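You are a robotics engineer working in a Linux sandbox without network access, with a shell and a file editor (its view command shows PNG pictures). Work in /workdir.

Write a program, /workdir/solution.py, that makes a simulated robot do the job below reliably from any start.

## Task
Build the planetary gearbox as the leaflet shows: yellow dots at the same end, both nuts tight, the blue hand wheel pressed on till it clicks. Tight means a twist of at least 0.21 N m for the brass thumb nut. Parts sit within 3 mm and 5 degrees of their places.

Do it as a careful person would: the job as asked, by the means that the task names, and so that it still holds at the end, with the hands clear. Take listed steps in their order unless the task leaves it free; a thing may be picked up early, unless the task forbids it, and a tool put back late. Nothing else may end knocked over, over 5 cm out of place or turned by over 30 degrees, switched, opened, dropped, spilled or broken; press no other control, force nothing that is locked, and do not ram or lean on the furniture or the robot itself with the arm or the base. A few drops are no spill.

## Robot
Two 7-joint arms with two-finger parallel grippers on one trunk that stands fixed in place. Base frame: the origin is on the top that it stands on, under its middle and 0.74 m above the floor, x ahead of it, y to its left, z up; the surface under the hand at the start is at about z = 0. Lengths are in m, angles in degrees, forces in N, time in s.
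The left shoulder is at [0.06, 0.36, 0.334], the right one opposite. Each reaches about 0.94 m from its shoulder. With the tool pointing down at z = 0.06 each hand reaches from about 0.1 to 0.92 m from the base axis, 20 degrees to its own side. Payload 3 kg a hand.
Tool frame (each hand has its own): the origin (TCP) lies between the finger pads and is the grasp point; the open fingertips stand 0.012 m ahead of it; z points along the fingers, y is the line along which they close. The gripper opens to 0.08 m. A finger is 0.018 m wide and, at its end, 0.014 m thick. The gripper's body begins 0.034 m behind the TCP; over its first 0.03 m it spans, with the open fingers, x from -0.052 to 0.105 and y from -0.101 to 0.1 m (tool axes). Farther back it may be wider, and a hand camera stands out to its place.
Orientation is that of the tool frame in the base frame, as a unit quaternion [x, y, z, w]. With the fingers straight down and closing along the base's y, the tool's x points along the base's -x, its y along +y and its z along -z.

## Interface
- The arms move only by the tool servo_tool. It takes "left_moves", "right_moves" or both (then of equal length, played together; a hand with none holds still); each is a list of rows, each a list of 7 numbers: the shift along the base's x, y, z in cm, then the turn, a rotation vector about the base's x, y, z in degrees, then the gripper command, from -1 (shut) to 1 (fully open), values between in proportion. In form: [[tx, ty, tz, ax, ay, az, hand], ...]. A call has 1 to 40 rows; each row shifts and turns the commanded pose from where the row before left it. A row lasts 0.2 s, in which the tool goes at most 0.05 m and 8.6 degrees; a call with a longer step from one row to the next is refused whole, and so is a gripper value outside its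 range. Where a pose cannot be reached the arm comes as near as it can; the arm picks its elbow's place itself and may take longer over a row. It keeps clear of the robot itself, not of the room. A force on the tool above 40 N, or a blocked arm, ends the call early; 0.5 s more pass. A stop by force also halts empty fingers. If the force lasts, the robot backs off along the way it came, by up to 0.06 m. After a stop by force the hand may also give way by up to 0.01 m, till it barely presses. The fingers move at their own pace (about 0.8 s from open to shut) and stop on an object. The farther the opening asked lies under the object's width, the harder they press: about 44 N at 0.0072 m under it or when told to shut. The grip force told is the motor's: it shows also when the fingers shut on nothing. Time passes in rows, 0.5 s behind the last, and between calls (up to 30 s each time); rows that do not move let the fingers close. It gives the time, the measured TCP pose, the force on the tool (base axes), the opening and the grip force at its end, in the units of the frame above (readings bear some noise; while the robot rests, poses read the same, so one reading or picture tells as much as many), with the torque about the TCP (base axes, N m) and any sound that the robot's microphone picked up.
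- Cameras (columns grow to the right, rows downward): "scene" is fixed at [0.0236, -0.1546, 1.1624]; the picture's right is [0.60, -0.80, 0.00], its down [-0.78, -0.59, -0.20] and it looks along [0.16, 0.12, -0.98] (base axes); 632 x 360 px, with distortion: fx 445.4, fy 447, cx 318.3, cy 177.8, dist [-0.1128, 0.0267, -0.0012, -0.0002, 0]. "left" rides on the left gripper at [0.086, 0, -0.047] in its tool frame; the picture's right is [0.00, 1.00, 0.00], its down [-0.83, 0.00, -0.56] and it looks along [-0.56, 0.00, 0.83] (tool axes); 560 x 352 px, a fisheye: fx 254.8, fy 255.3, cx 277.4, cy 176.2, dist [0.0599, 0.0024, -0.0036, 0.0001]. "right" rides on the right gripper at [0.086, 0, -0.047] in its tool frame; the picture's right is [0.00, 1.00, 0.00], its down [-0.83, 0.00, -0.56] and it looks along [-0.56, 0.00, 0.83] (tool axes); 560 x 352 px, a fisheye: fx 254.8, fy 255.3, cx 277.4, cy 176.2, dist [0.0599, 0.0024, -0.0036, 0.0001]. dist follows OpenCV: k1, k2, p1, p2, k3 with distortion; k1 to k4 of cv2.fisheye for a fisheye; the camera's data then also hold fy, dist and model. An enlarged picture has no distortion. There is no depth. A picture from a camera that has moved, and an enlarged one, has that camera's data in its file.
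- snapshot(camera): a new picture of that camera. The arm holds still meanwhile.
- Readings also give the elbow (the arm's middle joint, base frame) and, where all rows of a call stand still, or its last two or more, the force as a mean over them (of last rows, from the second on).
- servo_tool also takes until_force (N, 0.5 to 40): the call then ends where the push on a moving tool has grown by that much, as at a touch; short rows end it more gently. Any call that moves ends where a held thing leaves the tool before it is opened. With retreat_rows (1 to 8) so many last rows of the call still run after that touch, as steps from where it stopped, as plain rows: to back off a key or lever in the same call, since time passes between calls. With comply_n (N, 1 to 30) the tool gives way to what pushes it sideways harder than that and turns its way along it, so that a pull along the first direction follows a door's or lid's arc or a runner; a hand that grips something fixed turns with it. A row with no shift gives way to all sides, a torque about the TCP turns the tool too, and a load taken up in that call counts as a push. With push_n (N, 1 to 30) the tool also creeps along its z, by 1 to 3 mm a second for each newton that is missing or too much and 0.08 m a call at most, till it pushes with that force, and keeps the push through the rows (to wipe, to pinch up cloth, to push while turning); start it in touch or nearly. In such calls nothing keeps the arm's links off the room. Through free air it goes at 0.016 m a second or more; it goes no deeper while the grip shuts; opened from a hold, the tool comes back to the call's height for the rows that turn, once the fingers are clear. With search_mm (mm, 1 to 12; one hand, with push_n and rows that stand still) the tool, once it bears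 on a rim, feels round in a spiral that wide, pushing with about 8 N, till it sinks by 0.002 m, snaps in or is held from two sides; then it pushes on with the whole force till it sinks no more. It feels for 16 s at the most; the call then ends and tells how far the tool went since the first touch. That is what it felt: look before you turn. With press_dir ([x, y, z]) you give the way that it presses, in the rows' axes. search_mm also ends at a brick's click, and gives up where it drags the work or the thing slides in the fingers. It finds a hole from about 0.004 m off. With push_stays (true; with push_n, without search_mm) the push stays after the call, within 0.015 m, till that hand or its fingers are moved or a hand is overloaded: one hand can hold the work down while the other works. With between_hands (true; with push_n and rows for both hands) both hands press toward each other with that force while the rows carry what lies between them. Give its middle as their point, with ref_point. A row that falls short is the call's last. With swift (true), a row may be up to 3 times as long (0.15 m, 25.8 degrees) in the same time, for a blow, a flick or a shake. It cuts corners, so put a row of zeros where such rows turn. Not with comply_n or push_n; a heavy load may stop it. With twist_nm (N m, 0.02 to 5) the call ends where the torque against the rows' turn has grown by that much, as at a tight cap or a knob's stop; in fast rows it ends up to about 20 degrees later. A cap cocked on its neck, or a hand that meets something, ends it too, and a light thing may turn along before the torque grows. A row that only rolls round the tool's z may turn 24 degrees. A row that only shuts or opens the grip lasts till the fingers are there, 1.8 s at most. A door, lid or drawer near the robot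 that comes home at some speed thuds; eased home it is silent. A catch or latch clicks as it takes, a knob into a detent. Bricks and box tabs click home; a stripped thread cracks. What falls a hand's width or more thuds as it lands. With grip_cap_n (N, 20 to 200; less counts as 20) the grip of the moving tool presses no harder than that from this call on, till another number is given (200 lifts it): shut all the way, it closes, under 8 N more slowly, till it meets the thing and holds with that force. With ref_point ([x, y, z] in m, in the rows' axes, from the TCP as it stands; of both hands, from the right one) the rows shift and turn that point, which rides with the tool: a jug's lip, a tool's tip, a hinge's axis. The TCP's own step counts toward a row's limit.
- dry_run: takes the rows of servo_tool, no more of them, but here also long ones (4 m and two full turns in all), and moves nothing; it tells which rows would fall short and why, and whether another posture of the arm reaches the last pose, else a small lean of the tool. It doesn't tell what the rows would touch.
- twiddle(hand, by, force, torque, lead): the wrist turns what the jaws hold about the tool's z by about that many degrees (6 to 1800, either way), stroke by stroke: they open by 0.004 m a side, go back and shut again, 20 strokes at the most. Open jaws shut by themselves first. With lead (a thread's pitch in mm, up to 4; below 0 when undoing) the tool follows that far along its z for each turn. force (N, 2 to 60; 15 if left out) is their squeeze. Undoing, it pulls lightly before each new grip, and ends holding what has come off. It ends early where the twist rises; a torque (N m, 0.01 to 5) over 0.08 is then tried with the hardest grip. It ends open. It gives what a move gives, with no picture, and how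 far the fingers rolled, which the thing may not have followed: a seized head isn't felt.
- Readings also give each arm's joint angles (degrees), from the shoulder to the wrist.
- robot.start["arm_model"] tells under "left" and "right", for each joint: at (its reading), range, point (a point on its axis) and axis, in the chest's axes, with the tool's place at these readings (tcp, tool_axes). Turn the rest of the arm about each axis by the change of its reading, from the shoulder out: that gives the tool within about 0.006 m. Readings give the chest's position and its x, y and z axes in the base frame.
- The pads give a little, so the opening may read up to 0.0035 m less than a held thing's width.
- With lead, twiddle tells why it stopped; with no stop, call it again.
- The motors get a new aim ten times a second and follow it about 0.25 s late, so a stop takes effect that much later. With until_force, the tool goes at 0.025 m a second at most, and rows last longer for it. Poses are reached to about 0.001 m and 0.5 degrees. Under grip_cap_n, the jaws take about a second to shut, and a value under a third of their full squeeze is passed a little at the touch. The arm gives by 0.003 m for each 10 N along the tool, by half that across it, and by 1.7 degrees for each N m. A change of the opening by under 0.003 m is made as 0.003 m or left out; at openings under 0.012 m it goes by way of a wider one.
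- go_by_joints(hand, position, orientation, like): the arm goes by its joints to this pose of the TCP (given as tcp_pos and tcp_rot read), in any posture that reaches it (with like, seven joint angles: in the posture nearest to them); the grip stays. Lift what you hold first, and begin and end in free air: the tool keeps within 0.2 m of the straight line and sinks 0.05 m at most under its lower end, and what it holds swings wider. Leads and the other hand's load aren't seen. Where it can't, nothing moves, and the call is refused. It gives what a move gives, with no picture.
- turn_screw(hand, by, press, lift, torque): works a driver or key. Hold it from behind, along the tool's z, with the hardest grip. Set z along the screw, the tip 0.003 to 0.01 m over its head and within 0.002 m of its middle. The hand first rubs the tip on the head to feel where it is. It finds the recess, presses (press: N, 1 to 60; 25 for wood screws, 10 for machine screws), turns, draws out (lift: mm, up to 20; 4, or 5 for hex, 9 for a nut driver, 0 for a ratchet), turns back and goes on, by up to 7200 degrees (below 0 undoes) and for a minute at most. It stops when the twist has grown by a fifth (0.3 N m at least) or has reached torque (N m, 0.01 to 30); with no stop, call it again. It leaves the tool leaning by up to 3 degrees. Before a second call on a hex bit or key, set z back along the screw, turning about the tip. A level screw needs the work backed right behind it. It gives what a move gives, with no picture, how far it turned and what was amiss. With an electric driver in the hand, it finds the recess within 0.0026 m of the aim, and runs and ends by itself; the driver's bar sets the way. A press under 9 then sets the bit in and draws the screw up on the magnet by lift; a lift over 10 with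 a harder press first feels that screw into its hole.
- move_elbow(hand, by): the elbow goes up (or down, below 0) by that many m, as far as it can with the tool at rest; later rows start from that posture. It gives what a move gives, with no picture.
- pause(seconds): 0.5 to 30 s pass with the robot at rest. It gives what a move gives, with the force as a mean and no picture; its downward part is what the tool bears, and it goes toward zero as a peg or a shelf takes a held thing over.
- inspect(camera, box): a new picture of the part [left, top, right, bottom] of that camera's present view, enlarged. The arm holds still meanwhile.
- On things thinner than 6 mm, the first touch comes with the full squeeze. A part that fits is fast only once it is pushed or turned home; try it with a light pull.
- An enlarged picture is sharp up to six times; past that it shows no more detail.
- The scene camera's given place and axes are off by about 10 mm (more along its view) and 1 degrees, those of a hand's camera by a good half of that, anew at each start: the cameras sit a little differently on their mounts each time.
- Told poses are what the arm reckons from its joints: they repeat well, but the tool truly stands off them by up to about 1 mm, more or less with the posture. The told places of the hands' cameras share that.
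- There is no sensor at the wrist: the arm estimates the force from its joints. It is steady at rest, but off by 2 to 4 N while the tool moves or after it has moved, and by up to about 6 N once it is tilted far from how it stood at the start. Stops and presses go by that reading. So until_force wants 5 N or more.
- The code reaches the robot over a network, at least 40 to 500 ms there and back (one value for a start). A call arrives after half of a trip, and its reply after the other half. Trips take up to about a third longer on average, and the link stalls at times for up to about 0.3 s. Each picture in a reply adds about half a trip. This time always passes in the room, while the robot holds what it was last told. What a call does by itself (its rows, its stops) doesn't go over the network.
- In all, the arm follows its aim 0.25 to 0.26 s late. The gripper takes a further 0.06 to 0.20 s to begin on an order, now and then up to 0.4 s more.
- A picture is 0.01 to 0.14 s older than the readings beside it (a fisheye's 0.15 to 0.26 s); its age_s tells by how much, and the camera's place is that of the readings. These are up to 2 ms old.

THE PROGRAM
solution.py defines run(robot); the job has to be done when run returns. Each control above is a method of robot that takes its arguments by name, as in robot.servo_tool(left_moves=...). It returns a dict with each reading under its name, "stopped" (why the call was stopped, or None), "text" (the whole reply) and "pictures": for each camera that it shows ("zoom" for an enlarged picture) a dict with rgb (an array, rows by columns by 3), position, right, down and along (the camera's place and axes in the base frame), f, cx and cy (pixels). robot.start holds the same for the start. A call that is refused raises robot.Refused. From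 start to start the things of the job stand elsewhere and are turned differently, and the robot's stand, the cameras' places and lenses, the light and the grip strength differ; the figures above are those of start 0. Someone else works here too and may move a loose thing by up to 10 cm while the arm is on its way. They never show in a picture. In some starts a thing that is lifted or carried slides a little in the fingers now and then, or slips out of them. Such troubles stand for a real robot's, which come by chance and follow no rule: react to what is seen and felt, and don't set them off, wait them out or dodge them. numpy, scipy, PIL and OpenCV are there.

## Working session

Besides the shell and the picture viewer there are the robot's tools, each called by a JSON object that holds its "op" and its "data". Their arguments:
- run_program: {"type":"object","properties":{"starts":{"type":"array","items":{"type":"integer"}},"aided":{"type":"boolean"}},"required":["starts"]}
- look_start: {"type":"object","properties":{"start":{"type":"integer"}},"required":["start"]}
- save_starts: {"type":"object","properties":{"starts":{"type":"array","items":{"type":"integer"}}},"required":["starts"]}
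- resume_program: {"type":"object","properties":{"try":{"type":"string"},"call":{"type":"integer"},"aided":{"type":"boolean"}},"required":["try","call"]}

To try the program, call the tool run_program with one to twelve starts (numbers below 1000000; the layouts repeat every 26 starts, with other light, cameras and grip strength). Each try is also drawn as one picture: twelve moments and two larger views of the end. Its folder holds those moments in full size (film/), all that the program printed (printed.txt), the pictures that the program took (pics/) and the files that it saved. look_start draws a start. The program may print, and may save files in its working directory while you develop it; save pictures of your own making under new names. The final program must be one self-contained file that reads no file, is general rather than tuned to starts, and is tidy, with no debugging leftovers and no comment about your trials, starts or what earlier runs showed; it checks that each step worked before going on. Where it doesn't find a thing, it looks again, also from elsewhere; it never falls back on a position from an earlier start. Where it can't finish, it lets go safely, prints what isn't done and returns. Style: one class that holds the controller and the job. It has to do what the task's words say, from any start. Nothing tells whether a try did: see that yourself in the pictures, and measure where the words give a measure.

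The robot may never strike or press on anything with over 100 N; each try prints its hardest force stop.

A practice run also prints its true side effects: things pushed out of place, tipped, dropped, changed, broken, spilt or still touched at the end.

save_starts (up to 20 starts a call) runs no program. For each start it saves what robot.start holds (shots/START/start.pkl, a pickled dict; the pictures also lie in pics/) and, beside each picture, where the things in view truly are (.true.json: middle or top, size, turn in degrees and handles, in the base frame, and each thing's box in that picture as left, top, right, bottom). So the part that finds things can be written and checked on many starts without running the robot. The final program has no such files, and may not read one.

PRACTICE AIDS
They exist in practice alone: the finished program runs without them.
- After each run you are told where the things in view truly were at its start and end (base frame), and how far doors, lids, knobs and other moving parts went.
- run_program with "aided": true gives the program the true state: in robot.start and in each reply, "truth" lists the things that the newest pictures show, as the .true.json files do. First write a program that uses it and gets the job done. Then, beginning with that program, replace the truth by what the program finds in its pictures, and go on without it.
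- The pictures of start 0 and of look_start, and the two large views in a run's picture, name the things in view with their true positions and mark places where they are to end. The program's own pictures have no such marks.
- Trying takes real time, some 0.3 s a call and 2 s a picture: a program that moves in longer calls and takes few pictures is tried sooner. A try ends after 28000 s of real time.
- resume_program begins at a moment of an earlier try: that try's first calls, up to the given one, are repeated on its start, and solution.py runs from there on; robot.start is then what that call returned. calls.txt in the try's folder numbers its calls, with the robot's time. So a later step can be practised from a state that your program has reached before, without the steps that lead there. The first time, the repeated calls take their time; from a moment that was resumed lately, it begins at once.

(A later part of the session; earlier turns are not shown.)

```bash
cd /workdir; cat src/d_survey.py
```

```text
    # ------------------------------------------------------------ finding things

    def robot_in(self, view):
        """The pixels of a view that the robot itself may cover."""
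        covered = np.zeros(view.rgb.shape[:2], np.uint8)
        own = np.c_[self.ball_centres(self.link_poses(view.hand, view.joints[view.hand]))[0], ARM_BALLS[:, 4]]
        balls = np.r_[self.robot_balls(view.hand, view.joints[self.other(view.hand)]), own[ARM_LINKS < 4]]
        shell = unit(lattice(*[(-1, -0.4, 0.4, 1)] * 3))
        fingers = np.r_[FINGER_POINTS + [0.004, 0, 0.004], FINGER_POINTS - [0.004, 0.004, 0], FINGER_POINTS + [0, 0.012, 0.004]]
        clouds = [ball[:3] + (ball[3] + 0.006) * shell for ball in balls]
        clouds += [carry(view.tool, (fingers + [0, view.opening / 2, 0]) * [1, side, 1]) for side in (-1, 1)]
        for cloud in clouds:
            cloud = cloud[carry(inverse(self.camera(view)), cloud)[:, 2] > 0.03]
            if len(cloud):
                cv2.fillConvexPoly(covered, cv2.convexHull(self.project(view, cloud).astype(np.int32)), 1)
        return covered > 0

    @staticmethod
    def map_cells(points):
        """Columns and rows of the map at some points."""
        return (points[..., 1::-1] - MAP_CORNER[::-1]) / MAP_CELL

    def table_in(self, view):
        """The cells of the map that a view shows, and those of them that are bare table."""
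        grey = np.log(cv2.GaussianBlur(view.rgb, (0, 0), 1.6).mean(2) + 10)
        red, _, blue = cv2.split(np.log(cv2.GaussianBlur(view.rgb, (0, 0), 2.5) + 6))
        plain = np.ones(grey.shape, bool)
        for channel, limit in ((grey, 0.007), (red - blue, 0.004)):
            slope = np.hypot(cv2.Sobel(channel, -1, 1, 0), cv2.Sobel(channel, -1, 0, 1)) / 8
            plain &= slope < limit + 2.5 * np.percentile(slope, 25)
        layers = np.dstack([~self.robot_in(view), ndimage.binary_erosion(plain), grey]).astype(np.float32)
        seen, plain, grey = cv2.split(self.sample(layers, self.project(view, MAP_POINTS)))
        seen = (seen > 0.9) & (length(MAP_POINTS[..., :2] - self.camera(view)[:2, 3]) < 0.55)
        labels, count = ndimage.label(ndimage.binary_opening(seen & (plain > 0.9)))
        trusted = labels[(self.bare & (MAP_X < 0.46) | MAP_MIDDLE) & (labels > 0)]
        if not len(trusted):
            return seen, labels < 0
        shades = ndimage.mean(grey, labels, np.arange(count + 1))
        table = (np.bincount(trusted, minlength=count + 1) > 250) & (np.abs(shades - np.median(shades[trusted])) < 0.45)
        return seen, table[labels]

    def map_table(self, view):
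        """Adds a view to the map, and sets the walls where the bare table is last seen."""
        seen, bare = self.table_in(view)
        self.seen |= seen
        self.bare |= bare
        front = MAP_X[:, 0] < 0.5
        shown, open_ = self.seen[front].sum(0), ndimage.binary_erosion(self.bare[front], np.ones((1, 7))).sum(0)
        ends = (MAP_Y[0] < -0.5) & ((shown < 40) | (open_ < 0.25 * shown))
        self.wall_y = min(MAP_Y[0, ends].max(), -0.52)
        self.wall_x = np.clip(MAP_X[self.bare.sum(1) > 20, 0].max(initial=0) + 0.012, 0.7, 0.73)
        return bare

    def spot(self, view, bare, kinds=KINDS):
        """Everything in a view that looks like a part, with a score each."""
        if bare.sum() < 1000:
            return []
        eye, level, cell = self.camera(view)[:3, 3], 0.018, 0.9 * MM
        table = MAP_POINTS[bare]
        corner = table[:, :2].min(0) - 0.02
        cells = ((table[:, :2].max(0) + 0.02 - corner) / cell).astype(int)
        slopes = self.slopes(self.from_above(view, level, corner, cell, cells), 0.9)
        white, found = self.table_colour(view, bare), []
        for kind in kinds:
            part = PARTS[kind]
            z, _, radii = part.mark
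            gain = (eye[2] - level) / (eye[2] - z * MM)
            radii = np.array(radii) * MM * gain / cell
            u, v = np.meshgrid(*[np.arange(-int(radii.max()) - 2, int(radii.max()) + 3)] * 2)
            rings = np.clip(1 - np.abs(np.hypot(u, v) - radii[:, None, None]), 0, 1)
            rings = (rings / rings.sum((1, 2), keepdims=True)).mean(0) / (u * u + v * v + 1e-9)
            scores = (cv2.filter2D(slopes[..., 0], -1, rings * (u * u - v * v))
                      + cv2.filter2D(slopes[..., 1], -1, rings * 2 * u * v))
            for peak in np.argwhere((scores > 0.55) & (scores == cv2.dilate(scores, np.ones((15, 15))))):
                mark = eye + (np.r_[corner + peak * cell, level] - eye) / gain
                if self.tint_misfit(view, mark, part.tints, white) > 1:
                    continue
                pose, score = upright(mark * [1, 1, 0]), scores[tuple(peak)]
                if part.radius > 0.04:
                    pose, score = self.fit_to_mark(view, kind, mark)
                if score > (0.78 if part.radius < 0.04 else 0.7 if part.mark[1][0] else 0.5) and self.bare_share(bare, pose, part.radius) > 0.35:
                    found.append(SimpleNamespace(kind=kind, pose=pose, score=score))
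        return found

    def table_colour(self, view, bare):
        return np.median(self.sample(view.rgb, self.project(view, MAP_POINTS[bare][None, ::17]))[0], 0)

    def tint(self, view, centre, radius, white):
        """Redness, blueness and brightness of a level ring, against the table's colour."""
        ring = self.project(view, centre + radius * MM * heading(np.arange(0, 360, 15)))
        red, green, blue = (np.median(self.sample(view.rgb, ring[None])[0], 0) + 2) / (white + 2)
        total = red + green + blue
        return np.array([(red - green) / total, (blue - green) / total, np.log(total / 3)])

    def tint_misfit(self, view, centre, tints, white):
        """Under one where the rings round a point have the colours named."""
        return max(np.max(np.abs(self.tint(view, centre, radius, white) - TINTS[name][0]) / TINTS[name][1])
                   for radius, name in tints)

    def fit_to_mark(self, view, kind, mark):
        """The pose of a large part whose rim or yellow dot is known, and how well its edges fit."""
        z, offset, _ = PARTS[kind].mark
        yaws = np.arange(0, 360, 3.0 if offset[0] else 360.0)
        pose = self.search([view], kind, upright(mark - turn('z', yaws) @ [*offset, z] * MM, yaws), 2.5 * MM, 1.2 * MM).pose
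        fit = self.refine(view, kind, pose, (0.01, 0.01, 0.01, 0.1, 0.1, 5), width=2.5 * MM)
        centre = self.on_level(view, self.project(view, carry(fit.pose, np.array([[0, 0, z * MM]])))[0], z * MM)
        shown = len(self.visible_edges(view, kind, fit.pose)) / len(PARTS[kind].edges)
        return upright(centre * [1, 1, 0], yaw_of(fit.pose)), (fit.support + 0.15) * min(1, shown / 0.5)

    def bare_share(self, bare, pose, radius):
        """On what share of its sides a thing has bare table next to it."""
        around = pose[:3, 3] + (radius + np.array([0.01, 0.02, 0.03]))[:, None, None] * heading(np.arange(0, 360, 10))
        return self.sample(bare.astype(np.float32), self.map_cells(around)).max(0).mean()

    def overlap(self, a, b):
        """Whether two parts would stand in each other."""
        first, second = self.columns_of(a.kind, a.pose), self.columns_of(b.kind, b.pose)
        return (cdist(first[:, :2], second[:, :2]) - first[:, 2:3] - second[:, 2]).min() < -0.004

    def take_stock(self, sightings):
        """Adds parts to the list of loose ones, the large and the clear ones first."""
        for part in sorted(sightings, key=lambda part: -part.score - (PARTS[part.kind].radius > 0.04)):
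            others = self.loose + [SimpleNamespace(kind='base', pose=self.base)]
            if part.kind in self.missing() and not any(self.overlap(part, other) for other in others):
                self.loose.append(part)

    def forget(self, part):
        """Strikes a part off the list, and takes the table where it stood as bare."""
        before = self.explained(0.018)
        self.loose = [other for other in self.loose if other is not part]
        self.bare |= before & ~self.explained(0.018)

    def missing(self):
        """The kinds of part of which some are neither built in nor seen on the table."""
        known = ['base'] + [part.kind for part in self.loose] + [kind for kind, _ in self.fitted]
        return [kind for kind, part in PARTS.items() if known.count(kind) < part.count]

    def explained(self, margin):
        """The cells of the map at or near a known part or the robot's feet."""
        feet = [(*arm.shoulder[:2], 0.11, 0, 0) for arm in self.arms.values()] + [(0, 0, 0.09, 0, 0)]
        cells = np.zeros(MAP_SHAPE, np.uint8)
        for x, y, radius, _, _ in np.r_[self.columns(), feet]:
            row, column = np.round(([x, y] - MAP_CORNER) / MAP_CELL).astype(int).tolist()
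            cv2.circle(cells, (column, row), int((radius + margin) / MAP_CELL), 1, -1)
        return cells > 0

    def map_clutter(self):
        """Distances to the other things on the bench: low ones in front, and leaflets that lean back."""
        taken = ndimage.binary_opening(~self.bare & ~self.explained(0.018) & (MAP_X > 0.12), iterations=3)
        labels = ndimage.label(taken)[0]
        taken = (taken & (np.bincount(labels.ravel()) > 1500)[labels])[::2, ::2]
        cell = 2 * MAP_CELL
        heights = np.minimum(0.065, 2.5 * cell * ndimage.distance_transform_edt(taken))
        for row in range(int(0.46 / cell), len(taken)):
            before = ndimage.maximum_filter1d(heights[row - 1], 1 if row % 3 else 3)
            heights[row] = taken[row] * np.minimum(before + LEAFLET_SLOPE * cell, 0.28)
        heights[int(0.46 / cell):] -= 0.015
        self.clutter = ndimage.distance_transform_edt(heights[..., None] <= cell * np.arange(81) + 0.001, cell)

    # ------------------------------------------------------------ looking round

    def viewpoints(self, hand, point, distance, leans):
        """Free tool poses from which the camera faces a point, the steepest first."""
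        lean, yaw = lattice(leans, sorted(np.arange(-180, 180, 20), key=abs)).T
        poses = pointing_down([0, 0, 0], yaw, lean)
        poses = shifted(poses, point - carry(poses @ self.arms[hand].mount, np.array([[0, 0.1 * -distance, distance]]))[:, 0])
        return poses[np.minimum(*self.hand_gap(hand, poses, 0.08, self.columns())) > 0.03]

    def go_to_one(self, hand, poses, among):
        """Goes to whichever of the first few reachable poses suits the arm best."""
        options = []
        for pose in poses:
            found = self.posture(hand, [pose])
            if found and self.travel_gap(hand, found[1])[0] > 0.02:
                options.append((found[0] + 0.02 * len(options), found[1]))
            if len(options) >= among:
                break
        for _, joints in sorted(options, key=lambda option: option[0])[:3]:
            if self.travel(hand, joints):
                return not self.servo(hand, self.still(hand, 1))
        return False

    def wide_view(self, hands, place, shuffled=False):
        """A view of the table round a place, by the first hand that gets there, or None."""
        point = np.array([*place[:2], 0.0])
        for hand, distance in [(hand, distance) for distance in (0.37, 0.28) for hand in hands]:
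            self.park(self.other(hand))
            self.arms[hand].opening = 0.0 if self.arms[hand].load else 0.08
            poses = self.viewpoints(hand, point, distance, (34, 20, 6, -8))
            if self.go_to_one(hand, self.random.permutation(poses) if shuffled else poses, 3 if shuffled else 12):
                return self.look(hand, point, 0.61 * distance)
        return None

    @staticmethod
    def hands_for(place):
        return HANDS if place[1] > -0.05 else HANDS[::-1]

    def doubtful_places(self):
        """Places worth another look: things not made out, then table not seen, then anywhere."""
        inside = (MAP_Y > self.wall_y + 0.03) & (MAP_Y < 0.5) & (MAP_X > 0.04) & (MAP_X < self.wall_x - 0.04)
        unknown = ndimage.binary_opening(~self.bare & ~self.explained(0.018) & inside, iterations=3)
        labels, count = ndimage.label(unknown)
        sizes = np.bincount(labels.ravel())
        places = [MAP_POINTS[labels == k].mean(0) for k in range(1, count + 1) if sizes[k] < 6000]
        unseen = ndimage.distance_transform_edt(unknown & ~self.seen)
        while unseen.max() > 6:
            places.append(MAP_POINTS[np.unravel_index(unseen.argmax(), MAP_SHAPE)])
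            unseen[length(MAP_POINTS - places[-1]) < 0.15] = 0
        return places + list(self.random.permutation(lattice((0.2, 0.45), np.arange(self.wall_y + 0.15, 0.4, 0.2), [0])))

    def look_again(self, enough, first=()):
        """Takes further views of the table, and hands them out one by one, till there is enough."""
        visited = []
        while not enough() and len(visited) < 16:
            fresh = [place for place in [*first, *self.doubtful_places()]
                     if all(length(place - old) > 0.06 for old in visited)]
            if not fresh:
                return
            visited.append(fresh[0])
            view = self.wide_view(self.hands_for(fresh[0]), fresh[0], shuffled=len(visited) > 1)
            if view:
                yield view

    def look_round(self, part):
        """Takes another view of the table round a part, to know better how much room there is."""
        view = self.wide_view(self.hands_for(part.pose[:3, 3]), part.pose[:3, 3], shuffled=True)
        if view:
            self.map_table(view)
            self.map_clutter()

    def look_over_table(self):
        """Takes wide views with both cameras, as they are told to sit."""
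        for hand in HANDS:
            for place in SURVEY[hand]:
                view = self.wide_view([hand], place) if place[1] > self.wall_y - 0.03 else None
                if view:
                    self.views.append(view)
                    self.map_table(view)

    def find_base(self, near=()):
        """Finds the base in the wide views or, when it has been moved, in new ones near its old place."""
        sightings = [base for view in ([] if near else self.views)
                     for base in self.spot(view, self.table_in(view)[1], ['base'])]
        for view in self.look_again(lambda: sightings, near):
            self.views.append(view)
            sightings += self.spot(view, self.map_table(view), ['base'])
        if not sightings:
            raise Stuck('the base was not found')
        self.base = max(sightings, key=lambda base: base.score).pose
        self.note('base found', self.base[:3, 3] * 1000, yaw_of(self.base))

    def find_parts(self):
        """Reads the views again with the measured cameras, and looks further for what they lack."""
        self.seen[:], self.bare[:] = False, False
        self.take_stock([part for view in self.views for part in self.spot(view, self.map_table(view))])
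        for view in self.look_again(lambda: not self.missing()):
            self.take_stock(self.spot(view, self.map_table(view), self.missing()))
        self.map_clutter()

    def shot(self, view, pose, widths):
        """The base's pose in a camera's axes, fitted from a guess."""
        for width in widths:
            fit = self.refine(view, 'base', pose, (0.02, 0.02, 0.02, 3, 3, 5), width=width)
            pose = fit.pose
        spread = inverse(fit.weight + np.eye(6)) + np.diag([0.0004] * 3 + [0.002] * 3) ** 2
        return SimpleNamespace(view=view, base=inverse(self.camera(view)) @ pose, support=fit.support,
                               weight=np.linalg.cholesky(inverse(spread)).T)

    def shots_of_base(self, hand):
        """Shots of the base from unlike tool poses."""
        centre = self.base[:3, 3] + [0, 0, 0.02]
        self.park(self.other(hand))
        poses, shots = self.viewpoints(hand, centre, 0.25, (0, 28, -14)), []
        for attempt in range(8):
            if len(shots) == 5 or not len(poses):
                break
            novelty = np.min([np.full(len(poses), 9.0)] + [length((poses - shot.view.tool)[:, :3, :3].reshape(-1, 9))
                                                           for shot in shots], 0)
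            poses = poses[np.argsort(-novelty, kind='stable')]
            if not self.go_to_one(hand, poses, 3):
                break
            view = self.look(hand, centre, 0.125)
            poses = poses[length((poses - view.tool)[:, :3, :3].reshape(-1, 9)) > 0.1]
            pose = self.search([view], 'base', self.base @ upright([0, 0, 0], np.arange(-6, 7, 1.5)), 0.035, 1.5 * MM).pose
            shot = self.shot(view, pose, (6 * MM, 2 * MM))
            if shot.support > 0.5:
                shots.append(shot)
        return shots

    def agree(self, hand, shots):
        """Sets the camera's mount and the base's pose that suit some shots best, and tells how far each is off."""
        arm, base = self.arms[hand], self.base

        def misses(x):
            mount = nudged(arm.told_mount, x[:6])
            return np.concatenate([x / [0.01, 0.01, 0.01, 0.02, 0.02, 0.02, 0.05, 0.05, 0.0001, 0.001, 0.001, 0.2]]
                                  + [shot.weight @ difference(shot.view.tool @ mount @ shot.base, nudged(base, x[6:]))
                                     for shot in shots])

        fit = least_squares(misses, np.zeros(12), x_scale=0.001, loss='soft_l1')
        arm.mount, self.base = nudged(arm.told_mount, fit.x[:6]), on_table(nudged(base, fit.x[6:]))
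        off = np.abs(fit.fun[12:]).reshape(-1, 6).max(1)
        self.note('calib', hand, (fit.x[:6] * 1000).round(1), np.array([shot.support for shot in shots]), off.round(1))
        return off

    def settle(self, hand, shots):
        """Fits each shot again from what all of them say, and tells whether enough of them agree."""
        for _ in range(2):
            self.agree(hand, shots)
            shots = [self.shot(shot.view, self.base, (1.5 * MM,)) for shot in shots]
        while len(shots) > 3:
            off = self.agree(hand, shots)
            if off.max() < 4:
                return True
            shots.pop(off.argmax())
        return False

    def calibrate(self, hand):
        """Measures how a camera sits on its hand, from views of the base."""
        for attempt in range(4):
            shots = self.shots_of_base(hand)
            if len(shots) > 3 and self.settle(hand, shots):
                return
            self.arms[hand].mount = self.arms[hand].told_mount
            self.find_base([self.base[:3, 3]])
        raise Stuck(f'the {hand} camera could not be measured')
```

```bash
cd /workdir; cat src/e_plan.py src/g_rescue.py src/h_job.py
```

```text
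    # ------------------------------------------------------------ choosing grips

    @staticmethod
    def is_round(kind):
        return PARTS[kind].fallen or not PARTS[kind].mark[1][0]

    def grips(self, kind, lean):
        """Tool poses on a part's own axes; a leaning tool keeps its fingertips as high, and over the part's middle."""
        slant, yaws = np.radians(lean), np.arange(0, 360, 10.0)
        height = PARTS[kind].grip[1] + 12 * (np.cos(slant) - 1) + 9 * abs(np.sin(slant))
        ahead = max(15 * np.sin(slant) - 10 * np.cos(slant), 0.0)
        poses = pointing_down((ahead * heading(yaws) + [0, 0, height]) * MM, yaws, lean)
        if self.is_round(kind):
            return poses
        fingers = carry(poses, self.hand_points(PARTS[kind].grip[0] * MM))
        clear = self.column_gap(fingers, 0, np.array(BRIDGE_COLUMNS) * MM) > 1.5 * MM
        return poses[clear & (np.abs(np.sin(np.radians(yaws))) < (0.65 if lean else 0.77))]

    @staticmethod
    def wide_opening(kind):
        return min(0.08, (PARTS[kind].grip[0] + 16) * MM)

    @staticmethod
    def slack_opening(kind):
        return (PARTS[kind].grip[0] + 6) * MM

    def stations(self, hand, tools, opening, columns, rise, slide=0.0):
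        """Of some tool poses, those that the arm can go down to from above, or to within slide."""
        stop, (parts, room) = np.zeros(len(tools)), self.hand_gap(hand, tools, opening, columns, PARKED)
        for height in np.arange(2 * MM, slide + MM, 2 * MM):
            blocked = parts < 2 * MM
            if blocked.any():
                stop[blocked] = height
                parts[blocked] = self.hand_gap(hand, raised(tools[blocked], height), opening, columns, PARKED)[0]
        room = np.minimum(room, self.hand_gap(hand, raised(tools, rise), opening, columns, PARKED)[1])
        found = {}
        for k in np.flatnonzero((parts > 1.2 * MM) & (room > 3 * MM)):
            best = self.posture(hand, [raised(tools[k], rise), raised(tools[k], stop[k])], PARKED)
            if best:
                tight = 2 * max(0, 1 - parts[k] / 0.012) ** 2 + 3 * max(0, 1 - room[k] / 0.025) ** 2
                found[k] = SimpleNamespace(cost=best[0] + tight + stop[k] / 0.02, joints=best[1], tool=tools[k], stop=stop[k])
        return found

    def table_stations(self, hand, part, grips):
        return self.stations(hand, part.pose @ grips, self.wide_opening(part.kind), self.columns(without=part), OVER_TABLE)

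    def seat_stations(self, hand, step, grips):
        return self.stations(hand, self.base @ step.seat @ grips, self.slack_opening(step.kind), self.columns(),
                             OVER_POSTS - step.seat[2, 3], step.slide)

    def screwing_station(self, step):
        """The hand and the station with most room to turn a nut, upright wherever that can be."""
        options = []
        for lean in LEANS:
            grips = self.grips(step.kind, lean)
            for hand in HANDS:
                found = self.seat_stations(hand, step, grips)
                for k, station in found.items():
                    room = sum(np.cumprod([(k + way * n) % len(grips) in found for n in range(1, 12)]).sum() for way in (1, -1))
                    station.hand, station.grip, station.room = hand, grips[k], room
                    options += [(station.cost + 80 / room + abs(lean) / 5, station)] if room >= 2 else []
            if min([cost for cost, _ in options] + [np.inf]) < 10 + abs(lean) / 5:
                break
        if not options:
            raise Stuck('no hand has room to turn a nut')
        return min(options, key=lambda option: option[0])[1]

    def seats(self, hand, step, lean):
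        """The stations at a step's seat for one hand and lean, kept till the next plan is made."""
        if (hand, lean) not in self.known_seats:
            self.known_seats[hand, lean] = self.seat_stations(hand, step, self.grips(step.kind, lean))
            for station in self.known_seats[hand, lean].values():
                station.cost += (lean / 15) ** 2
        return self.known_seats[hand, lean]

    def easiest_seat(self, step):
        """About the least that a station at a step's seat costs."""
        least = np.inf
        for lean in LEANS:
            for hand in HANDS:
                if least > 3 + (lean / 15) ** 2:
                    least = min([least] + [station.cost for station in self.seats(hand, step, lean).values()])
        return least

    def plan(self, parts, step):
        """The best way to take up one of some parts: for its seat, or to set it down in a better place first."""
        options, detour = [], max(self.easiest_seat(step), 3) + DETOUR
        for lean in LEANS:
            grips = self.grips(step.kind, lean)
            for part, hand in [(part, hand) for part in parts for hand in self.hands_for(part.pose[:3, 3])]:
                for k, pick in self.table_stations(hand, part, grips).items():
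                    onward = min([put.cost + length(pick.joints - put.joints) / 400
                                  for n, put in self.seats(hand, step, lean).items()
                                  if n == k or self.is_round(step.kind)] + [detour])
                    options.append(SimpleNamespace(cost=pick.cost + onward + abs(lean) / 30, part=part, hand=hand,
                                                   grip=grips[k], joints=pick.joints, detour=onward == detour))
                if min([option.cost for option in options] + [np.inf]) < detour - DETOUR + 1 + abs(lean) / 10:
                    return min(options, key=lambda option: option.cost)
        return min(options, key=lambda option: option.cost, default=None)

    def hemmed_in(self, part):
        """Whether no hand will get at a loose part once the steps before its own are done."""
        turn = max(k for k, step in enumerate(STEPS) if step.kind == part.kind)
        present = self.fitted, self.loose
        self.fitted = [(step.kind, step.seat) for step in STEPS[:turn]]
        self.loose = [other for other in self.loose if other.kind in [step.kind for step in STEPS[turn + 1:]]]
        free = any(self.table_stations(hand, part, self.grips(part.kind, lean))
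                   for lean in LEANS for hand in self.hands_for(part.pose[:3, 3]))
        self.fitted, self.loose = present
        return not free

    def holds(self, load):
        """The tool poses on the axes of a held part, for each way that the part may be turned."""
        return upright([0, 0, 0], np.arange(0, 360, 10.0 if self.is_round(load.kind) else 360.0)) @ inverse(load.pose)

    def resting_place(self, hand, step):
        """A station over free table for the held part, from where it can be taken to its seat, or None."""
        load, options, self.known_seats = self.arms[hand].load, [], {}
        size = PARTS[load.kind].radius
        places = lattice(np.arange(0.16, 0.45, 0.03), np.arange(-0.6, 0.3, 0.03), [0.02])
        free = np.minimum(self.column_gap(places[:, None] * [1, 1, 0], 0, self.columns()) - size,
                          self.robot_gap(hand, places[:, None], 0, PARKED) - size)
        unknown = ndimage.binary_opening(~self.bare & ~self.explained(0.018), iterations=3)
        open_table = MAP_CELL * ndimage.distance_transform_edt(~unknown)
        free = np.minimum(free, open_table[tuple(((places[:, :2] - MAP_CORNER) / MAP_CELL).astype(int).T)] - size)
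        handy = length(places[:, :2] - [0.36, -0.1]) - 8 * np.minimum(free, 0.04)
        handy[free < 0.012] = np.inf
        enough = max(self.easiest_seat(step), 3) + 4
        for attempt in range(14):
            if np.isinf(handy.min()) or min([cost for cost, _ in options] + [np.inf]) < enough:
                break
            place = places[handy.argmin()] * [1, 1, 0]
            handy[length(places - place) < 0.05] += 0.3
            for yaw in (0,) if self.is_round(load.kind) else (0, 90, 180, 270):
                part = SimpleNamespace(kind=load.kind, pose=upright(place, yaw))
                downs = self.table_stations(hand, part, self.holds(load))
                onward = self.plan([part], step) if downs else None
                if onward and not onward.detour:
                    down = min(downs.values(), key=lambda station: station.cost)
                    down.part = part
                    options.append((down.cost + onward.cost, down))
        return min(options, key=lambda option: option[0], default=(0, None))[1]

    # ------------------------------------------------------------ fallen parts

    def rests(self, kind, place):
        """The poses in which a part may rest with its middle over a place."""
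        poses = []
        for tilt in (0, *PARTS[kind].tilts):
            lying = frame(rotation=turn('y', tilt)) @ frame([0, 0, -PARTS[kind].height / 2])
            lying = raised(lying, -self.columns_of(kind, lying)[:, 3].min())
            poses += list(upright(place, np.arange(0, 360, 12 if tilt % 180 else 360)) @ lying)
        return np.array(poses)

    def odd_places(self, view, kind):
        """Places on the table and on the base's plate where a view shows something new in the colour of a part."""
        seen, bare = self.table_in(view)
        table = MAP_POINTS[::6, ::6][(seen & ~bare & (self.bare | self.explained(0.018)))[::6, ::6]]
        plate = carry(self.base, lattice(np.arange(-80, 81, 16), np.arange(-48, 49, 16), [PLATE_TOP]) * MM)
        places = np.r_[table, plate[self.sample(seen.astype(np.float32), self.map_cells(plate[None]))[0] > 0.9]]
        middles = places + [0, 0, 0.015]
        free = self.in_sight(middles, self.camera(view)[:3, 3], self.columns()) & (self.column_gap(places[:, None], 0, self.columns()) > 0)
        white, colour = self.table_colour(view, bare), PARTS[kind].tints[0][1]
        return [place for place, middle in zip(places[free], middles[free])
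                if min(self.tint_misfit(view, middle + 5 * MM * heading(way), [(3, colour)], white) for way in (0, 90, 180, 270)) < 1.2]

    def spot_fallen(self, view, kind):
        """The places of a view that look most like a part, however it lies."""
        known, shape = self.columns(), 'fallen ' + kind
        fits = [self.search([view], shape, self.rests(shape, place), 0.01, 1.2 * MM, [known[known[:, 4] > 0.015]])
                for place in self.odd_places(view, kind)]
        fits = [fit for fit in fits if fit.score > 0.3 and self.column_gap(middle_of(fit)[None, None], 0, known)[0] > 0.006]
        return sorted(fits, key=lambda fit: -fit.score)

    # ------------------------------------------------------------ the job

    def fetch(self, step):
        """Takes up a part for a step, looking for one first if need be."""
        for view in self.look_again(lambda: step.kind not in self.missing(), self.last_seen):
            self.take_stock(self.spot(view, self.map_table(view), self.missing()))
        parts = sorted((part for part in self.loose if part.kind == step.kind), key=lambda part: apart(part.pose, self.base))
        if not parts:
            raise Stuck(f'a {step.kind} was not found')
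        self.known_seats = {}
        plan = self.plan(parts, step)
        for part in 3 * parts:
            if plan is None:
                self.look_round(part)
                self.start_afresh()
                self.known_seats = {}
                plan = self.plan(parts, step)
        if plan is None:
            raise Stuck(f'no hand can get at a {step.kind}')
        self.note('PLAN', step.kind, plan.hand, plan.cost, plan.detour, plan.part.pose[:2, 3] * 1000, plan.joints.round())
        self.pick(plan)

    def put_aside(self, hand, step):
        """Sets the held part down in a handy place, or else where it came from."""
        arm = self.arms[hand]
        for attempt in range(6):
            if arm.load:
                self.set_down(hand, self.resting_place(hand, step) or arm.load.source)
        if arm.load:
            raise Stuck(f'a {step.kind} could not be set down')

    def make_room(self):
        """Moves the parts that the gearbox would hem in to a better place, while a hand still gets at them."""
        for part in [part for part in self.loose if not hasattr(part, 'checked')]:
            step = next(step for step in STEPS[::-1] if step.kind == part.kind)
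            part.checked, self.foot_room = True, FOOT_ROOM + 0.006
            attempts = 6 if apart(part.pose, self.base) < 0.25 and self.hemmed_in(part) else 0
            self.start_afresh()
            for attempt in range(attempts):
                self.known_seats = {}
                plan = any(other is part for other in self.loose) and self.plan([part], step)
                self.note('HEMMED', part.kind, part.pose[:2, 3] * 1000, plan and plan.cost)
                if not plan:
                    break
                self.pick(plan)
                self.put_aside(plan.hand, step)

    def build(self, step):
        self.make_room()
        self.start_afresh()
        self.regrips = 0
        for attempt in range(24):
            hand = next((hand for hand in HANDS if self.arms[hand].load and self.still_holds(hand)), None)
            if hand is None:
                self.fetch(step)
            elif self.place(hand, step):
                if step.kind == 'thumb nut':
                    self.fasten(step)
                self.fitted.append((step.kind, step.seat))
                return
        raise Stuck(f'the {step.kind} would not go on')

    def survey(self):
        """Finds the base, measures both cameras on it, and finds the parts."""
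        self.look_over_table()
        self.find_base()
        for hand in HANDS[::-1]:
            self.calibrate(hand)
        self.find_parts()

    def withdraw(self):
        """Puts back what a hand still holds, and takes both hands clear."""
        for hand in HANDS:
            arm = self.arms[hand]
            self.start_afresh()
            if arm.load:
                self.rise(hand, OVER_POSTS + 0.03)
                self.set_down(hand, arm.load.source)
            if not arm.load and not arm.opening:
                self.let_go(hand, 0.08, self.tool(hand)[2, 3] + 0.05)
        for hand in HANDS:
            self.park(hand)

    def work(self):
        """Does the whole job, or tells what is left of it."""
        try:
            self.survey()
            for step in STEPS:
                self.build(step)
            print('The gearbox is built: both nuts are tight and the hand wheel has clicked.')
        except (Stuck, self.robot.Refused) as trouble:
            left = ', '.join(step.kind for step in STEPS[len(self.fitted):])
            print(f'Stopped, because {trouble}. Not done: {left}.')
        self.withdraw()
```

```bash
cd /workdir; cat src/f_handle.py
```

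```text
    # ------------------------------------------------------------ taking and setting down

    def set_opening(self, hand, opening):
        self.arms[hand].opening = opening
        self.servo(hand, self.still(hand, 1))

    def grips_part(self, hand, kind):
        width = self.now[hand + '_width'] / MM
        return width > 6 if PARTS[kind].fallen else -3.6 < width - PARTS[kind].grip[0] < 1

    def rise(self, hand, height):
        """Takes the tool straight up to a height."""
        arm = self.arms[hand]
        return self.move(hand, raised(arm.aim, max(height - arm.aim[2, 3], 0.0)), 0.1, rest=1)

    def push(self, hand, force, seconds):
        """Pushes straight down, giving way sideways."""
        rows = self.still(hand, int(np.clip(seconds / 0.2, 2, 35)))
        if not self.servo(hand, rows, push_n=force, press_dir=[0, 0, -1], comply_n=5):
            self.arms[hand].aim = raised(self.tool(hand), -GIVE * max(self.now[hand + '_force'][2], 0.0))

    def let_go(self, hand, opening, height):
        """Eases any push, opens the fingers and takes them straight up to a height."""
        arm, tool = self.arms[hand], self.tool(hand)
        eased = raised(arm.aim, max(tool[2, 3] - arm.aim[2, 3], 0.0))
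        rows = self.rows(hand, eased) + self.still(hand, 1)
        arm.load, arm.opening = None, opening
        self.servo(hand, rows + self.still(hand, 2))
        self.rise(hand, height)
        arm.aim = self.tool(hand)

    def look_closely(self, hand, part):
        """Measures a loose part from the hand over it, and tells whether it is there."""
        size = PARTS[part.kind]
        view = self.look(hand, middle_of(part), size.radius + 0.025)
        yaws = np.zeros(1) if self.is_round(part.kind) else np.arange(-8, 9, 2.0)
        blockers = [self.columns(without=part)]
        fit = self.search([view], part.kind, part.pose @ upright([0, 0, 0], yaws), 0.015, 0.6 * MM, blockers)
        there = fit.score > 0.3
        if not size.fallen:
            spread = (0.005, 0.005, 0.0003, 0.2, 0.2, 4 if len(yaws) > 1 else 0.01)
            fit = self.refine(view, part.kind, fit.pose, spread, blockers=blockers)
            there, fit.pose = fit.support > 0.4, on_table(fit.pose)
        self.note('close', part.kind, (fit.pose - part.pose)[:3, 3] * 1000, getattr(fit, 'support', None) or getattr(fit, 'score', 0))
        if there:
            part.pose = fit.pose
        return there

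    def pick(self, plan):
        """Takes a part up from the table, if it is there and the hand gets at it."""
        hand, part, arm = plan.hand, plan.part, self.arms[plan.hand]
        opening = self.wide_opening(part.kind)
        self.park(self.other(hand))
        if not self.travel(hand, plan.joints):
            return
        self.set_opening(hand, opening)
        if not self.look_closely(hand, part):
            self.forget(part)
            self.last_seen = [part.pose[:3, 3]]
            return
        tool = part.pose @ plan.grip
        if min(self.hand_gap(hand, tool[None], opening, self.columns(without=part))) < 0.5 * MM or not self.can_reach(hand, tool):
            return
        stopped = self.move(hand, raised(tool, 0.03), 0.1) or self.move(hand, tool, 0.025, until_force=9)
        self.note('at grip', (self.tool(hand) - tool)[:3, 3] * 1000, stopped)
        if length((self.tool(hand) - tool)[:3, 3]) > 2 * MM:
            self.refused.append((hand, plan.joints))
            self.rise(hand, tool[2, 3] + OVER_TABLE)
            return
        self.set_opening(hand, 0.0)
        self.note('gripped', self.now[hand + '_width'] * 1000, self.now[hand + '_grasp_force'], self.now[hand + '_force'])
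        if not self.grips_part(hand, part.kind):
            self.let_go(hand, opening, tool[2, 3] + OVER_TABLE)
            return
        held = inverse(self.tool(hand)) @ part.pose
        held[1, 3] = 0
        arm.load = SimpleNamespace(kind=part.kind, pose=held, detour=plan.detour, slid=False,
                                   source=SimpleNamespace(joints=plan.joints, tool=tool, part=part))
        self.forget(part)
        self.rise(hand, tool[2, 3] + OVER_TABLE)

    def still_holds(self, hand):
        """Whether the part is still in the fingers; if not, the hand opens."""
        arm = self.arms[hand]
        if self.grips_part(hand, arm.load.kind):
            return True
        self.note('LOST', self.now[hand + '_width'])
        self.last_seen = list(np.linspace(self.tool(hand)[:3, 3] * [1, 1, 0], arm.load.source.part.pose[:3, 3], 3))
        self.let_go(hand, self.wide_opening(arm.load.kind), 0.14)
        return False

    def measure_load(self, hand):
        """Measures how the part sits in the fingers, and tells whether it is still about where it was gripped."""
        load = self.arms[hand].load
        held, size = self.tool(hand) @ load.pose, PARTS[load.kind]
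        view = self.look(hand, held[:3, 3] + [0, 0, size.height / 2], size.radius + 0.012)
        yaws = np.zeros(1) if self.is_round(load.kind) else np.arange(-12, 13.0)
        fits = []
        for drop in (0, 1.5 * MM, 3 * MM, 6 * MM):
            guess = raised(held, -drop)
            pose = self.search([view], load.kind, guess @ upright([0, 0, 0], yaws), 0.004, 0.4 * MM).pose
            spread = (0.002, 0.002, 0.001 if drop else 0.0005, 1, 1, 5 if len(yaws) > 1 else 0.01)
            fits.append(self.refine(view, load.kind, pose, spread, prior=guess))
            self.note('in hand', drop * 1000, difference(held, fits[-1].pose) * [1000, 1000, 1000, 57, 57, 57], fits[-1].support)
            if fits[0].support > 0.55 and apart(fits[0].pose, held) < 1.1 * MM:
                break
        best = max(fits, key=lambda fit: fit.support - 0.04 * min(apart(fit.pose, held) / MM, 2) ** 2)
        load.pose = inverse(view.tool) @ best.pose
        return best.support > 0.55 and length((best.pose - held)[:3, 3]) < 2 * MM

    def set_down(self, hand, down):
        """Sets the held part on the table at a station."""
        load = self.arms[hand].load
        if not self.travel(hand, down.joints) or not self.still_holds(hand):
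            return
        if not self.can_reach(hand, down.tool):
            return
        self.move(hand, raised(down.tool, 0.025), 0.1)
        self.move(hand, raised(down.tool, -0.003), 0.01, until_force=6)
        if self.still_holds(hand):
            self.loose.append(down.part)
            self.let_go(hand, self.wide_opening(load.kind), down.tool[2, 3] + OVER_TABLE)

    # ------------------------------------------------------------ building

    def measure_base(self, hand):
        """Measures the base from the hand over it, and tells whether it is where it was."""
        load = self.arms[hand].load
        view = self.look(hand, self.base[:3, 3] + [0, 0, 0.012], 0.13)
        blockers = [self.columns_of(kind, self.base @ seat) for kind, seat in self.fitted]
        if load:
            blockers.append(self.columns_of(load.kind, view.tool @ load.pose))
        fit = self.refine(view, 'base', self.base, (0.002, 0.002, 0.0005, 0.15, 0.15, 1), blockers=blockers, width=2.5 * MM)
        if fit.support < 0.75:
            pose = self.search([view], 'base', self.base @ upright([0, 0, 0], np.arange(-6, 7.0)), 0.015, 1 * MM, blockers).pose
            moved = self.refine(view, 'base', pose, (0.003, 0.003, 0.0005, 0.15, 0.15, 2), blockers=blockers, width=2 * MM)
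            fit = moved if moved.support > fit.support + 0.1 else fit
        self.note('base', difference(self.base, fit.pose) * [1000, 1000, 1000, 57, 57, 57], fit.support)
        if fit.support > 0.5:
            self.base = on_table(fit.pose)
        return fit.support > 0.5

    def line_up(self, hand, step):
        """Brings the held part just over its place; gives its station there, or None."""
        load = self.arms[hand].load
        if load.slid:
            load.slid = False
            return self.set_down(hand, load.source)
        stations = {} if load.detour else self.seat_stations(hand, step, self.holds(load))
        if not stations:
            down = self.resting_place(hand, step)
            if down is None:
                raise Stuck(f'there is no way to take the {load.kind} to its place')
            self.set_down(hand, down)
            return None
        station = min(stations.values(), key=lambda station: station.cost)
        self.note('station', station.cost, station.stop * 1000, station.joints.round())
        load.pose = inverse(station.tool) @ self.base @ step.seat
        if not self.travel(hand, station.joints) or self.servo(hand, self.still(hand, 1)) or not self.still_holds(hand):
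            return None
        before = self.base
        if not self.measure_load(hand) and self.regrips < 3:
            self.regrips += 1
            load.pose, load.slid = inverse(load.source.tool) @ load.source.part.pose, True
            return None
        if not self.measure_base(hand):
            self.find_base([self.base[:3, 3]])
            return None
        station.tool = self.base @ step.seat @ inverse(load.pose)
        if apart(before, self.base) > 3 * MM or not self.can_reach(hand, raised(station.tool, station.stop)):
            return None
        hover = self.tool(hand)[2, 3]
        if self.move(hand, raised(station.tool, step.entry + 0.004), 0.08, rest=2) and self.grips_part(hand, load.kind):
            self.refused.append((hand, station.joints))
            self.rise(hand, hover)
            return None
        return station

    def height_over(self, hand, station):
        return (self.tool(hand) - station.tool)[2, 3]

    def report(self, hand, station, name):
        self.note(name, np.r_[(self.tool(hand) - station.tool)[:3, 3] * 1000, difference(station.tool, self.tool(hand))[3:] * 57.3],
                  self.now[hand + '_force'], self.now[hand + '_wrist_torque'], self.now[hand + '_width'] * 1000)

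    def sink(self, hand, step, station, end):
        """Takes a part down till it is under a height over its seat, or sinks no more.

        It is guided onto its pin in a firm stroke of set length, and then pushed lightly.
        """
        arm, before = self.arms[hand], np.inf
        while end < self.height_over(hand, station) < before - 1.5 * MM and self.grips_part(hand, step.kind):
            before = self.height_over(hand, station)
            if before > step.entry - 4 * MM:
                self.move(hand, raised(arm.aim, step.entry - 7 * MM - before), 0.007, rest=1, until_force=12, comply_n=5)
                arm.aim = self.tool(hand)
            elif station.stop:
                self.move(hand, raised(arm.aim, station.stop - before), 0.015, until_force=15, comply_n=5)
                arm.aim = self.tool(hand)
            else:
                self.push(hand, 6, (before - end) / 0.01 + 1.0)
            self.report(hand, station, 'down')

    def lower(self, hand, step, station):
        """Lets a part down over its pin or posts, and tells whether it went as far as it goes freely.

        A part that stays on top is lifted and set down a little aside. Where teeth meet teeth,
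        it is lifted off them and turned by a share of a tooth.
        """
        end = station.stop + FREE_END.get(step.kind, 1.3 * MM)
        shares = [0.35, -0.35, 0.18, -0.18, 0.5, -0.5, 0]
        for attempt in range(6):
            self.sink(hand, step, station, end)
            height = self.height_over(hand, station)
            if height <= end or not self.grips_part(hand, step.kind):
                return self.grips_part(hand, step.kind)
            self.move(hand, raised(self.tool(hand), 3 * MM), rest=1)
            if height > step.entry - 4 * MM:
                aside = bool(attempt) * (1.3 if self.is_round(step.kind) else 0.8) * MM * heading(144 * attempt)
                self.move(hand, raised(shifted(station.tool, aside), step.entry + 3 * MM), rest=2)
                self.note('aside', attempt)
                continue
            poses = swung(frame(self.tool(hand)[:3, 3], station.tool[:3, :3]), np.array(shares) * TOOTH.get(step.kind, 0))
            free = np.minimum(*self.hand_gap(hand, poses, PARTS[step.kind].grip[0] * MM, self.columns())) > 1 * MM
            k = np.argmax(free) if free.any() else -1
            self.move(hand, poses[k], rest=1)
            shares.append(shares.pop(k))
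            self.note('turned', shares[-1])
        return False

    def swing(self, hand):
        """The least and the greatest turn about the upright that the hand round a nut has room for."""
        ends, roll = [], self.arms[hand].limits[6]
        for way in (-1, 1):
            angles, joints, end = way * np.arange(4, 250, 4), self.joints(hand), 0
            poses = swung(self.link_poses(hand, joints)[0, 7], angles, self.arms[hand].pivot)
            gaps = np.minimum(*self.hand_gap(hand, poses, self.slack_opening('thumb nut'), self.columns()))
            for angle, pose, gap in zip(angles, poses, gaps):
                joints = self.follow(hand, joints, pose)
                if (gap < 2 * MM or self.limit_room(hand, joints) < 1 or not roll[0] + 15 < joints[6] < roll[1] - 15
                        or self.agility(hand, joints)[0] < 0.035 or self.arm_gap(hand, joints)[0] < 0.006):
                    break
                end = angle
            ends.append(end)
        spare = max(ends[1] - ends[0] - 264, 0) / 2
        return ends[0] + spare, ends[1] - spare

    def turning(self, hand, pose, angle):
        """Rows that turn the tool from a pose round a nut; those of a plain roll may be long."""
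        arm, rolls = self.arms[hand], pose[2, 2] < -0.999
        count = max(int(np.ceil(abs(angle) / (23.9 if rolls else 8))), 1)
        axis = -pose[:3, 2] if rolls else np.array([0, 0, 1.0])
        shifts = np.diff(swung(pose, np.linspace(0, angle, count + 1), arm.pivot)[:, :3, 3], axis=0) * (not rolls)
        return [[*(100 * shift).tolist(), *(axis * angle / count).tolist(), arm.opening / 0.04 - 1] for shift in shifts]

    def twist(self, hand, angle):
        """The twist against screwing in that the wrist reads at rest, after a small turn."""
        self.servo(hand, self.turning(hand, self.arms[hand].aim, angle) + self.still(hand, 2))
        return self.now[hand + '_wrist_torque'][2]

    def tighten(self, hand, room):
        """Grips a nut and turns it on in small steps, and tells whether it is tight.

        The wrist's reading drifts, so where it has risen the twist is measured as what goes when the fingers open.
        """
        self.set_opening(hand, 0.0)
        step = min(5.0, room / 4)
        readings, twists, widths = [self.twist(hand, 0)], [], []
        for turned in np.arange(step, min(room, 120), step):
            readings.append(self.twist(hand, -step))
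            widths.append(self.now[hand + '_width'] * 1000)
            if readings[-1] - min(readings) > 0.16:
                self.arms[hand].opening = self.slack_opening('thumb nut')
                twists.append(readings[-1] - self.twist(hand, 0))
                self.note('  released', turned, readings[-1], twists[-1])
                self.set_opening(hand, 0.0)
            if np.sum(np.array(twists) > TIGHT) > 1:
                for _ in range(int(min(room - turned, 30) / step)):
                    readings.append(self.twist(hand, -step))
                    widths.append(self.now[hand + '_width'] * 1000)
                self.note('twists OK', np.array(twists), np.array(readings), np.array(widths))
                return self.grips_part(hand, 'thumb nut')
            if turned > 32 and max(twists, default=0) < TIGHT / 2:
                break
        self.note('twists', np.array(twists), np.array(readings), np.array(widths))
        return False

    def screw_down(self, hand, station):
        """Runs a nut down its thread stroke by stroke, and tells whether it ends tight."""
        arm, (low, high) = self.arms[hand], self.swing(hand)
        start, turned, resists = frame(self.tool(hand)[:3, 3], station.tool[:3, :3]), 0.0, False
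        needed = 360 * np.clip(self.height_over(hand, station), 0, THREAD) / PITCH
        self.note('swing', low, high, needed)

        def angle():
            return (yaw_of(self.tool(hand)) - yaw_of(start) - (low + high) / 2 + 180) % 360 - 180 + (low + high) / 2

        while turned < needed + 900 and high - low > 10 and self.grips_part(hand, 'thumb nut'):
            if angle() > low + 8:
                resists = self.servo(hand, self.turning(hand, arm.aim, low - angle()), twist_nm=0.25)
            turned += (high if turned else 0.0) - angle() + 1e-6
            if resists or turned < 300: self.report(hand, station, f'stroke {turned:.0f} {self.joints(hand).round()}')
            lower = raised(swung(start, angle(), arm.pivot), -min(turned / 360 * PITCH, start[2, 3] - station.tool[2, 3]))
            arm.opening = self.slack_opening('thumb nut')
            rows = self.still(hand, 1) + self.rows(hand, lower) + self.turning(hand, lower, high - angle())
            if resists or turned > needed:
                self.servo(hand, rows)
                if self.tighten(hand, high - low):
                    return True
            else:
                rows += self.still(hand, 1)
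                arm.opening = 0.0
                self.servo(hand, rows + self.still(hand, 1))
        return False

    def fasten(self, step):
        """Screws down a nut that sits on its post, till it is felt to be tight and seen to be home."""
        self.start_afresh()
        height = THREAD
        for attempt in range(8):
            station = self.screwing_station(step)
            hand = station.hand
            self.note('screwing', hand, station.cost, station.joints.round())
            self.park(self.other(hand))
            if not self.travel(hand, station.joints):
                continue
            self.set_opening(hand, self.slack_opening(step.kind))
            if not self.measure_base(hand):
                self.find_base([self.base[:3, 3]])
                continue
            station.tool, self.arms[hand].pivot = self.base @ step.seat @ station.grip, inverse(station.grip)[:3, 3]
            if not self.can_reach(hand, station.tool):
                continue
            self.take_again(hand, station, height)
            self.push(hand, 5, 0.6)
            self.report(hand, station, 'on nut')
            tight = self.screw_down(hand, station)
            self.let_go(hand, self.slack_opening(step.kind), station.tool[2, 3] - step.seat[2, 3] + OVER_POSTS)
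            seen = self.seen_over_seat(hand, step)
            if tight and (seen is None or seen < 4 * MM):
                return
            height = max(seen or 0.0, 0.0)
        raise Stuck('a nut does not come tight')

    def press_on(self, hand):
        """Presses the wheel onto its shaft, and tells whether it clicked."""
        for force in (25, 30):
            self.push(hand, force, 1.6)
            self.note('press', self.now[hand + '_force'], self.now.get('heard'))
            if any(sound in str(self.now.get('heard')) for sound in ('snap', 'click')):
                return True
        return False

    def seen_over_seat(self, hand, step):
        """How high over its seat a picture shows a part, or None where it shows none."""
        seat, size = self.base @ step.seat, PARTS[step.kind]
        view = self.look(hand, seat[:3, 3] + [0, 0, size.height / 2], size.radius + 0.03)
        blockers = [self.columns_of('base', self.base)[:6], self.columns()[self.columns()[:, 3] > 0.005]]
        spread = (0.0005, 0.0005, 0.002, 1, 1, 0.01 if self.is_round(step.kind) else 1)
        fit = self.refine(view, step.kind, seat, spread, blockers=blockers)
        if fit.support < 0.65:
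            for height in np.arange(3 * MM, step.entry, 3 * MM):
                higher = self.refine(view, step.kind, raised(seat, height), spread, blockers=blockers)
                fit = higher if higher.support > max(fit.support + 0.05, 0.6) else fit
        self.note('seated', difference(seat, fit.pose) * [1000, 1000, 1000, 57, 57, 57], fit.support)
        return (fit.pose - seat)[2, 3] if fit.support > 0.45 else None

    def place(self, hand, step):
        """Puts the held part in its seat, or a nut onto its thread, and tells whether that is done."""
        station = self.line_up(hand, step)
        if station is None:
            return False
        self.report(hand, station, 'above')
        clear = station.tool[2, 3] - step.seat[2, 3] + OVER_POSTS
        for attempt in range(4):
            home = self.lower(hand, step, station)
            height, held = self.height_over(hand, station), self.grips_part(hand, step.kind)
            if held and not home and not attempt and height > (step.entry if self.is_round(step.kind) else 8 * MM):
                self.arms[hand].load.slid = True
                self.rise(hand, clear)
                return False
            if home and step.kind == 'hand wheel':
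                home = self.press_on(hand)
            self.let_go(hand, self.slack_opening(step.kind), clear)
            seen = self.seen_over_seat(hand, step)
            if seen is None and (home or not held):
                self.last_seen = [self.base[:3, 3]]
                return home
            if seen is not None and seen < 4 * MM + THREAD * (step.kind == 'thumb nut') and (home or step.kind != 'hand wheel'):
                return True
            before = self.base
            self.measure_base(hand)
            station.tool = self.base @ inverse(before) @ station.tool
            self.take_again(hand, station, max(height if seen is None else seen, station.stop))
        raise Stuck(f'the {step.kind} does not go home')

    def take_again(self, hand, station, height):
        """Grips a part that hangs at some height over its seat, from over it."""
        self.move(hand, frame([*station.tool[:2, 3], self.tool(hand)[2, 3]], station.tool[:3, :3]))
        self.move(hand, raised(station.tool, height), 0.025, until_force=9)
        self.set_opening(hand, 0.0)
```

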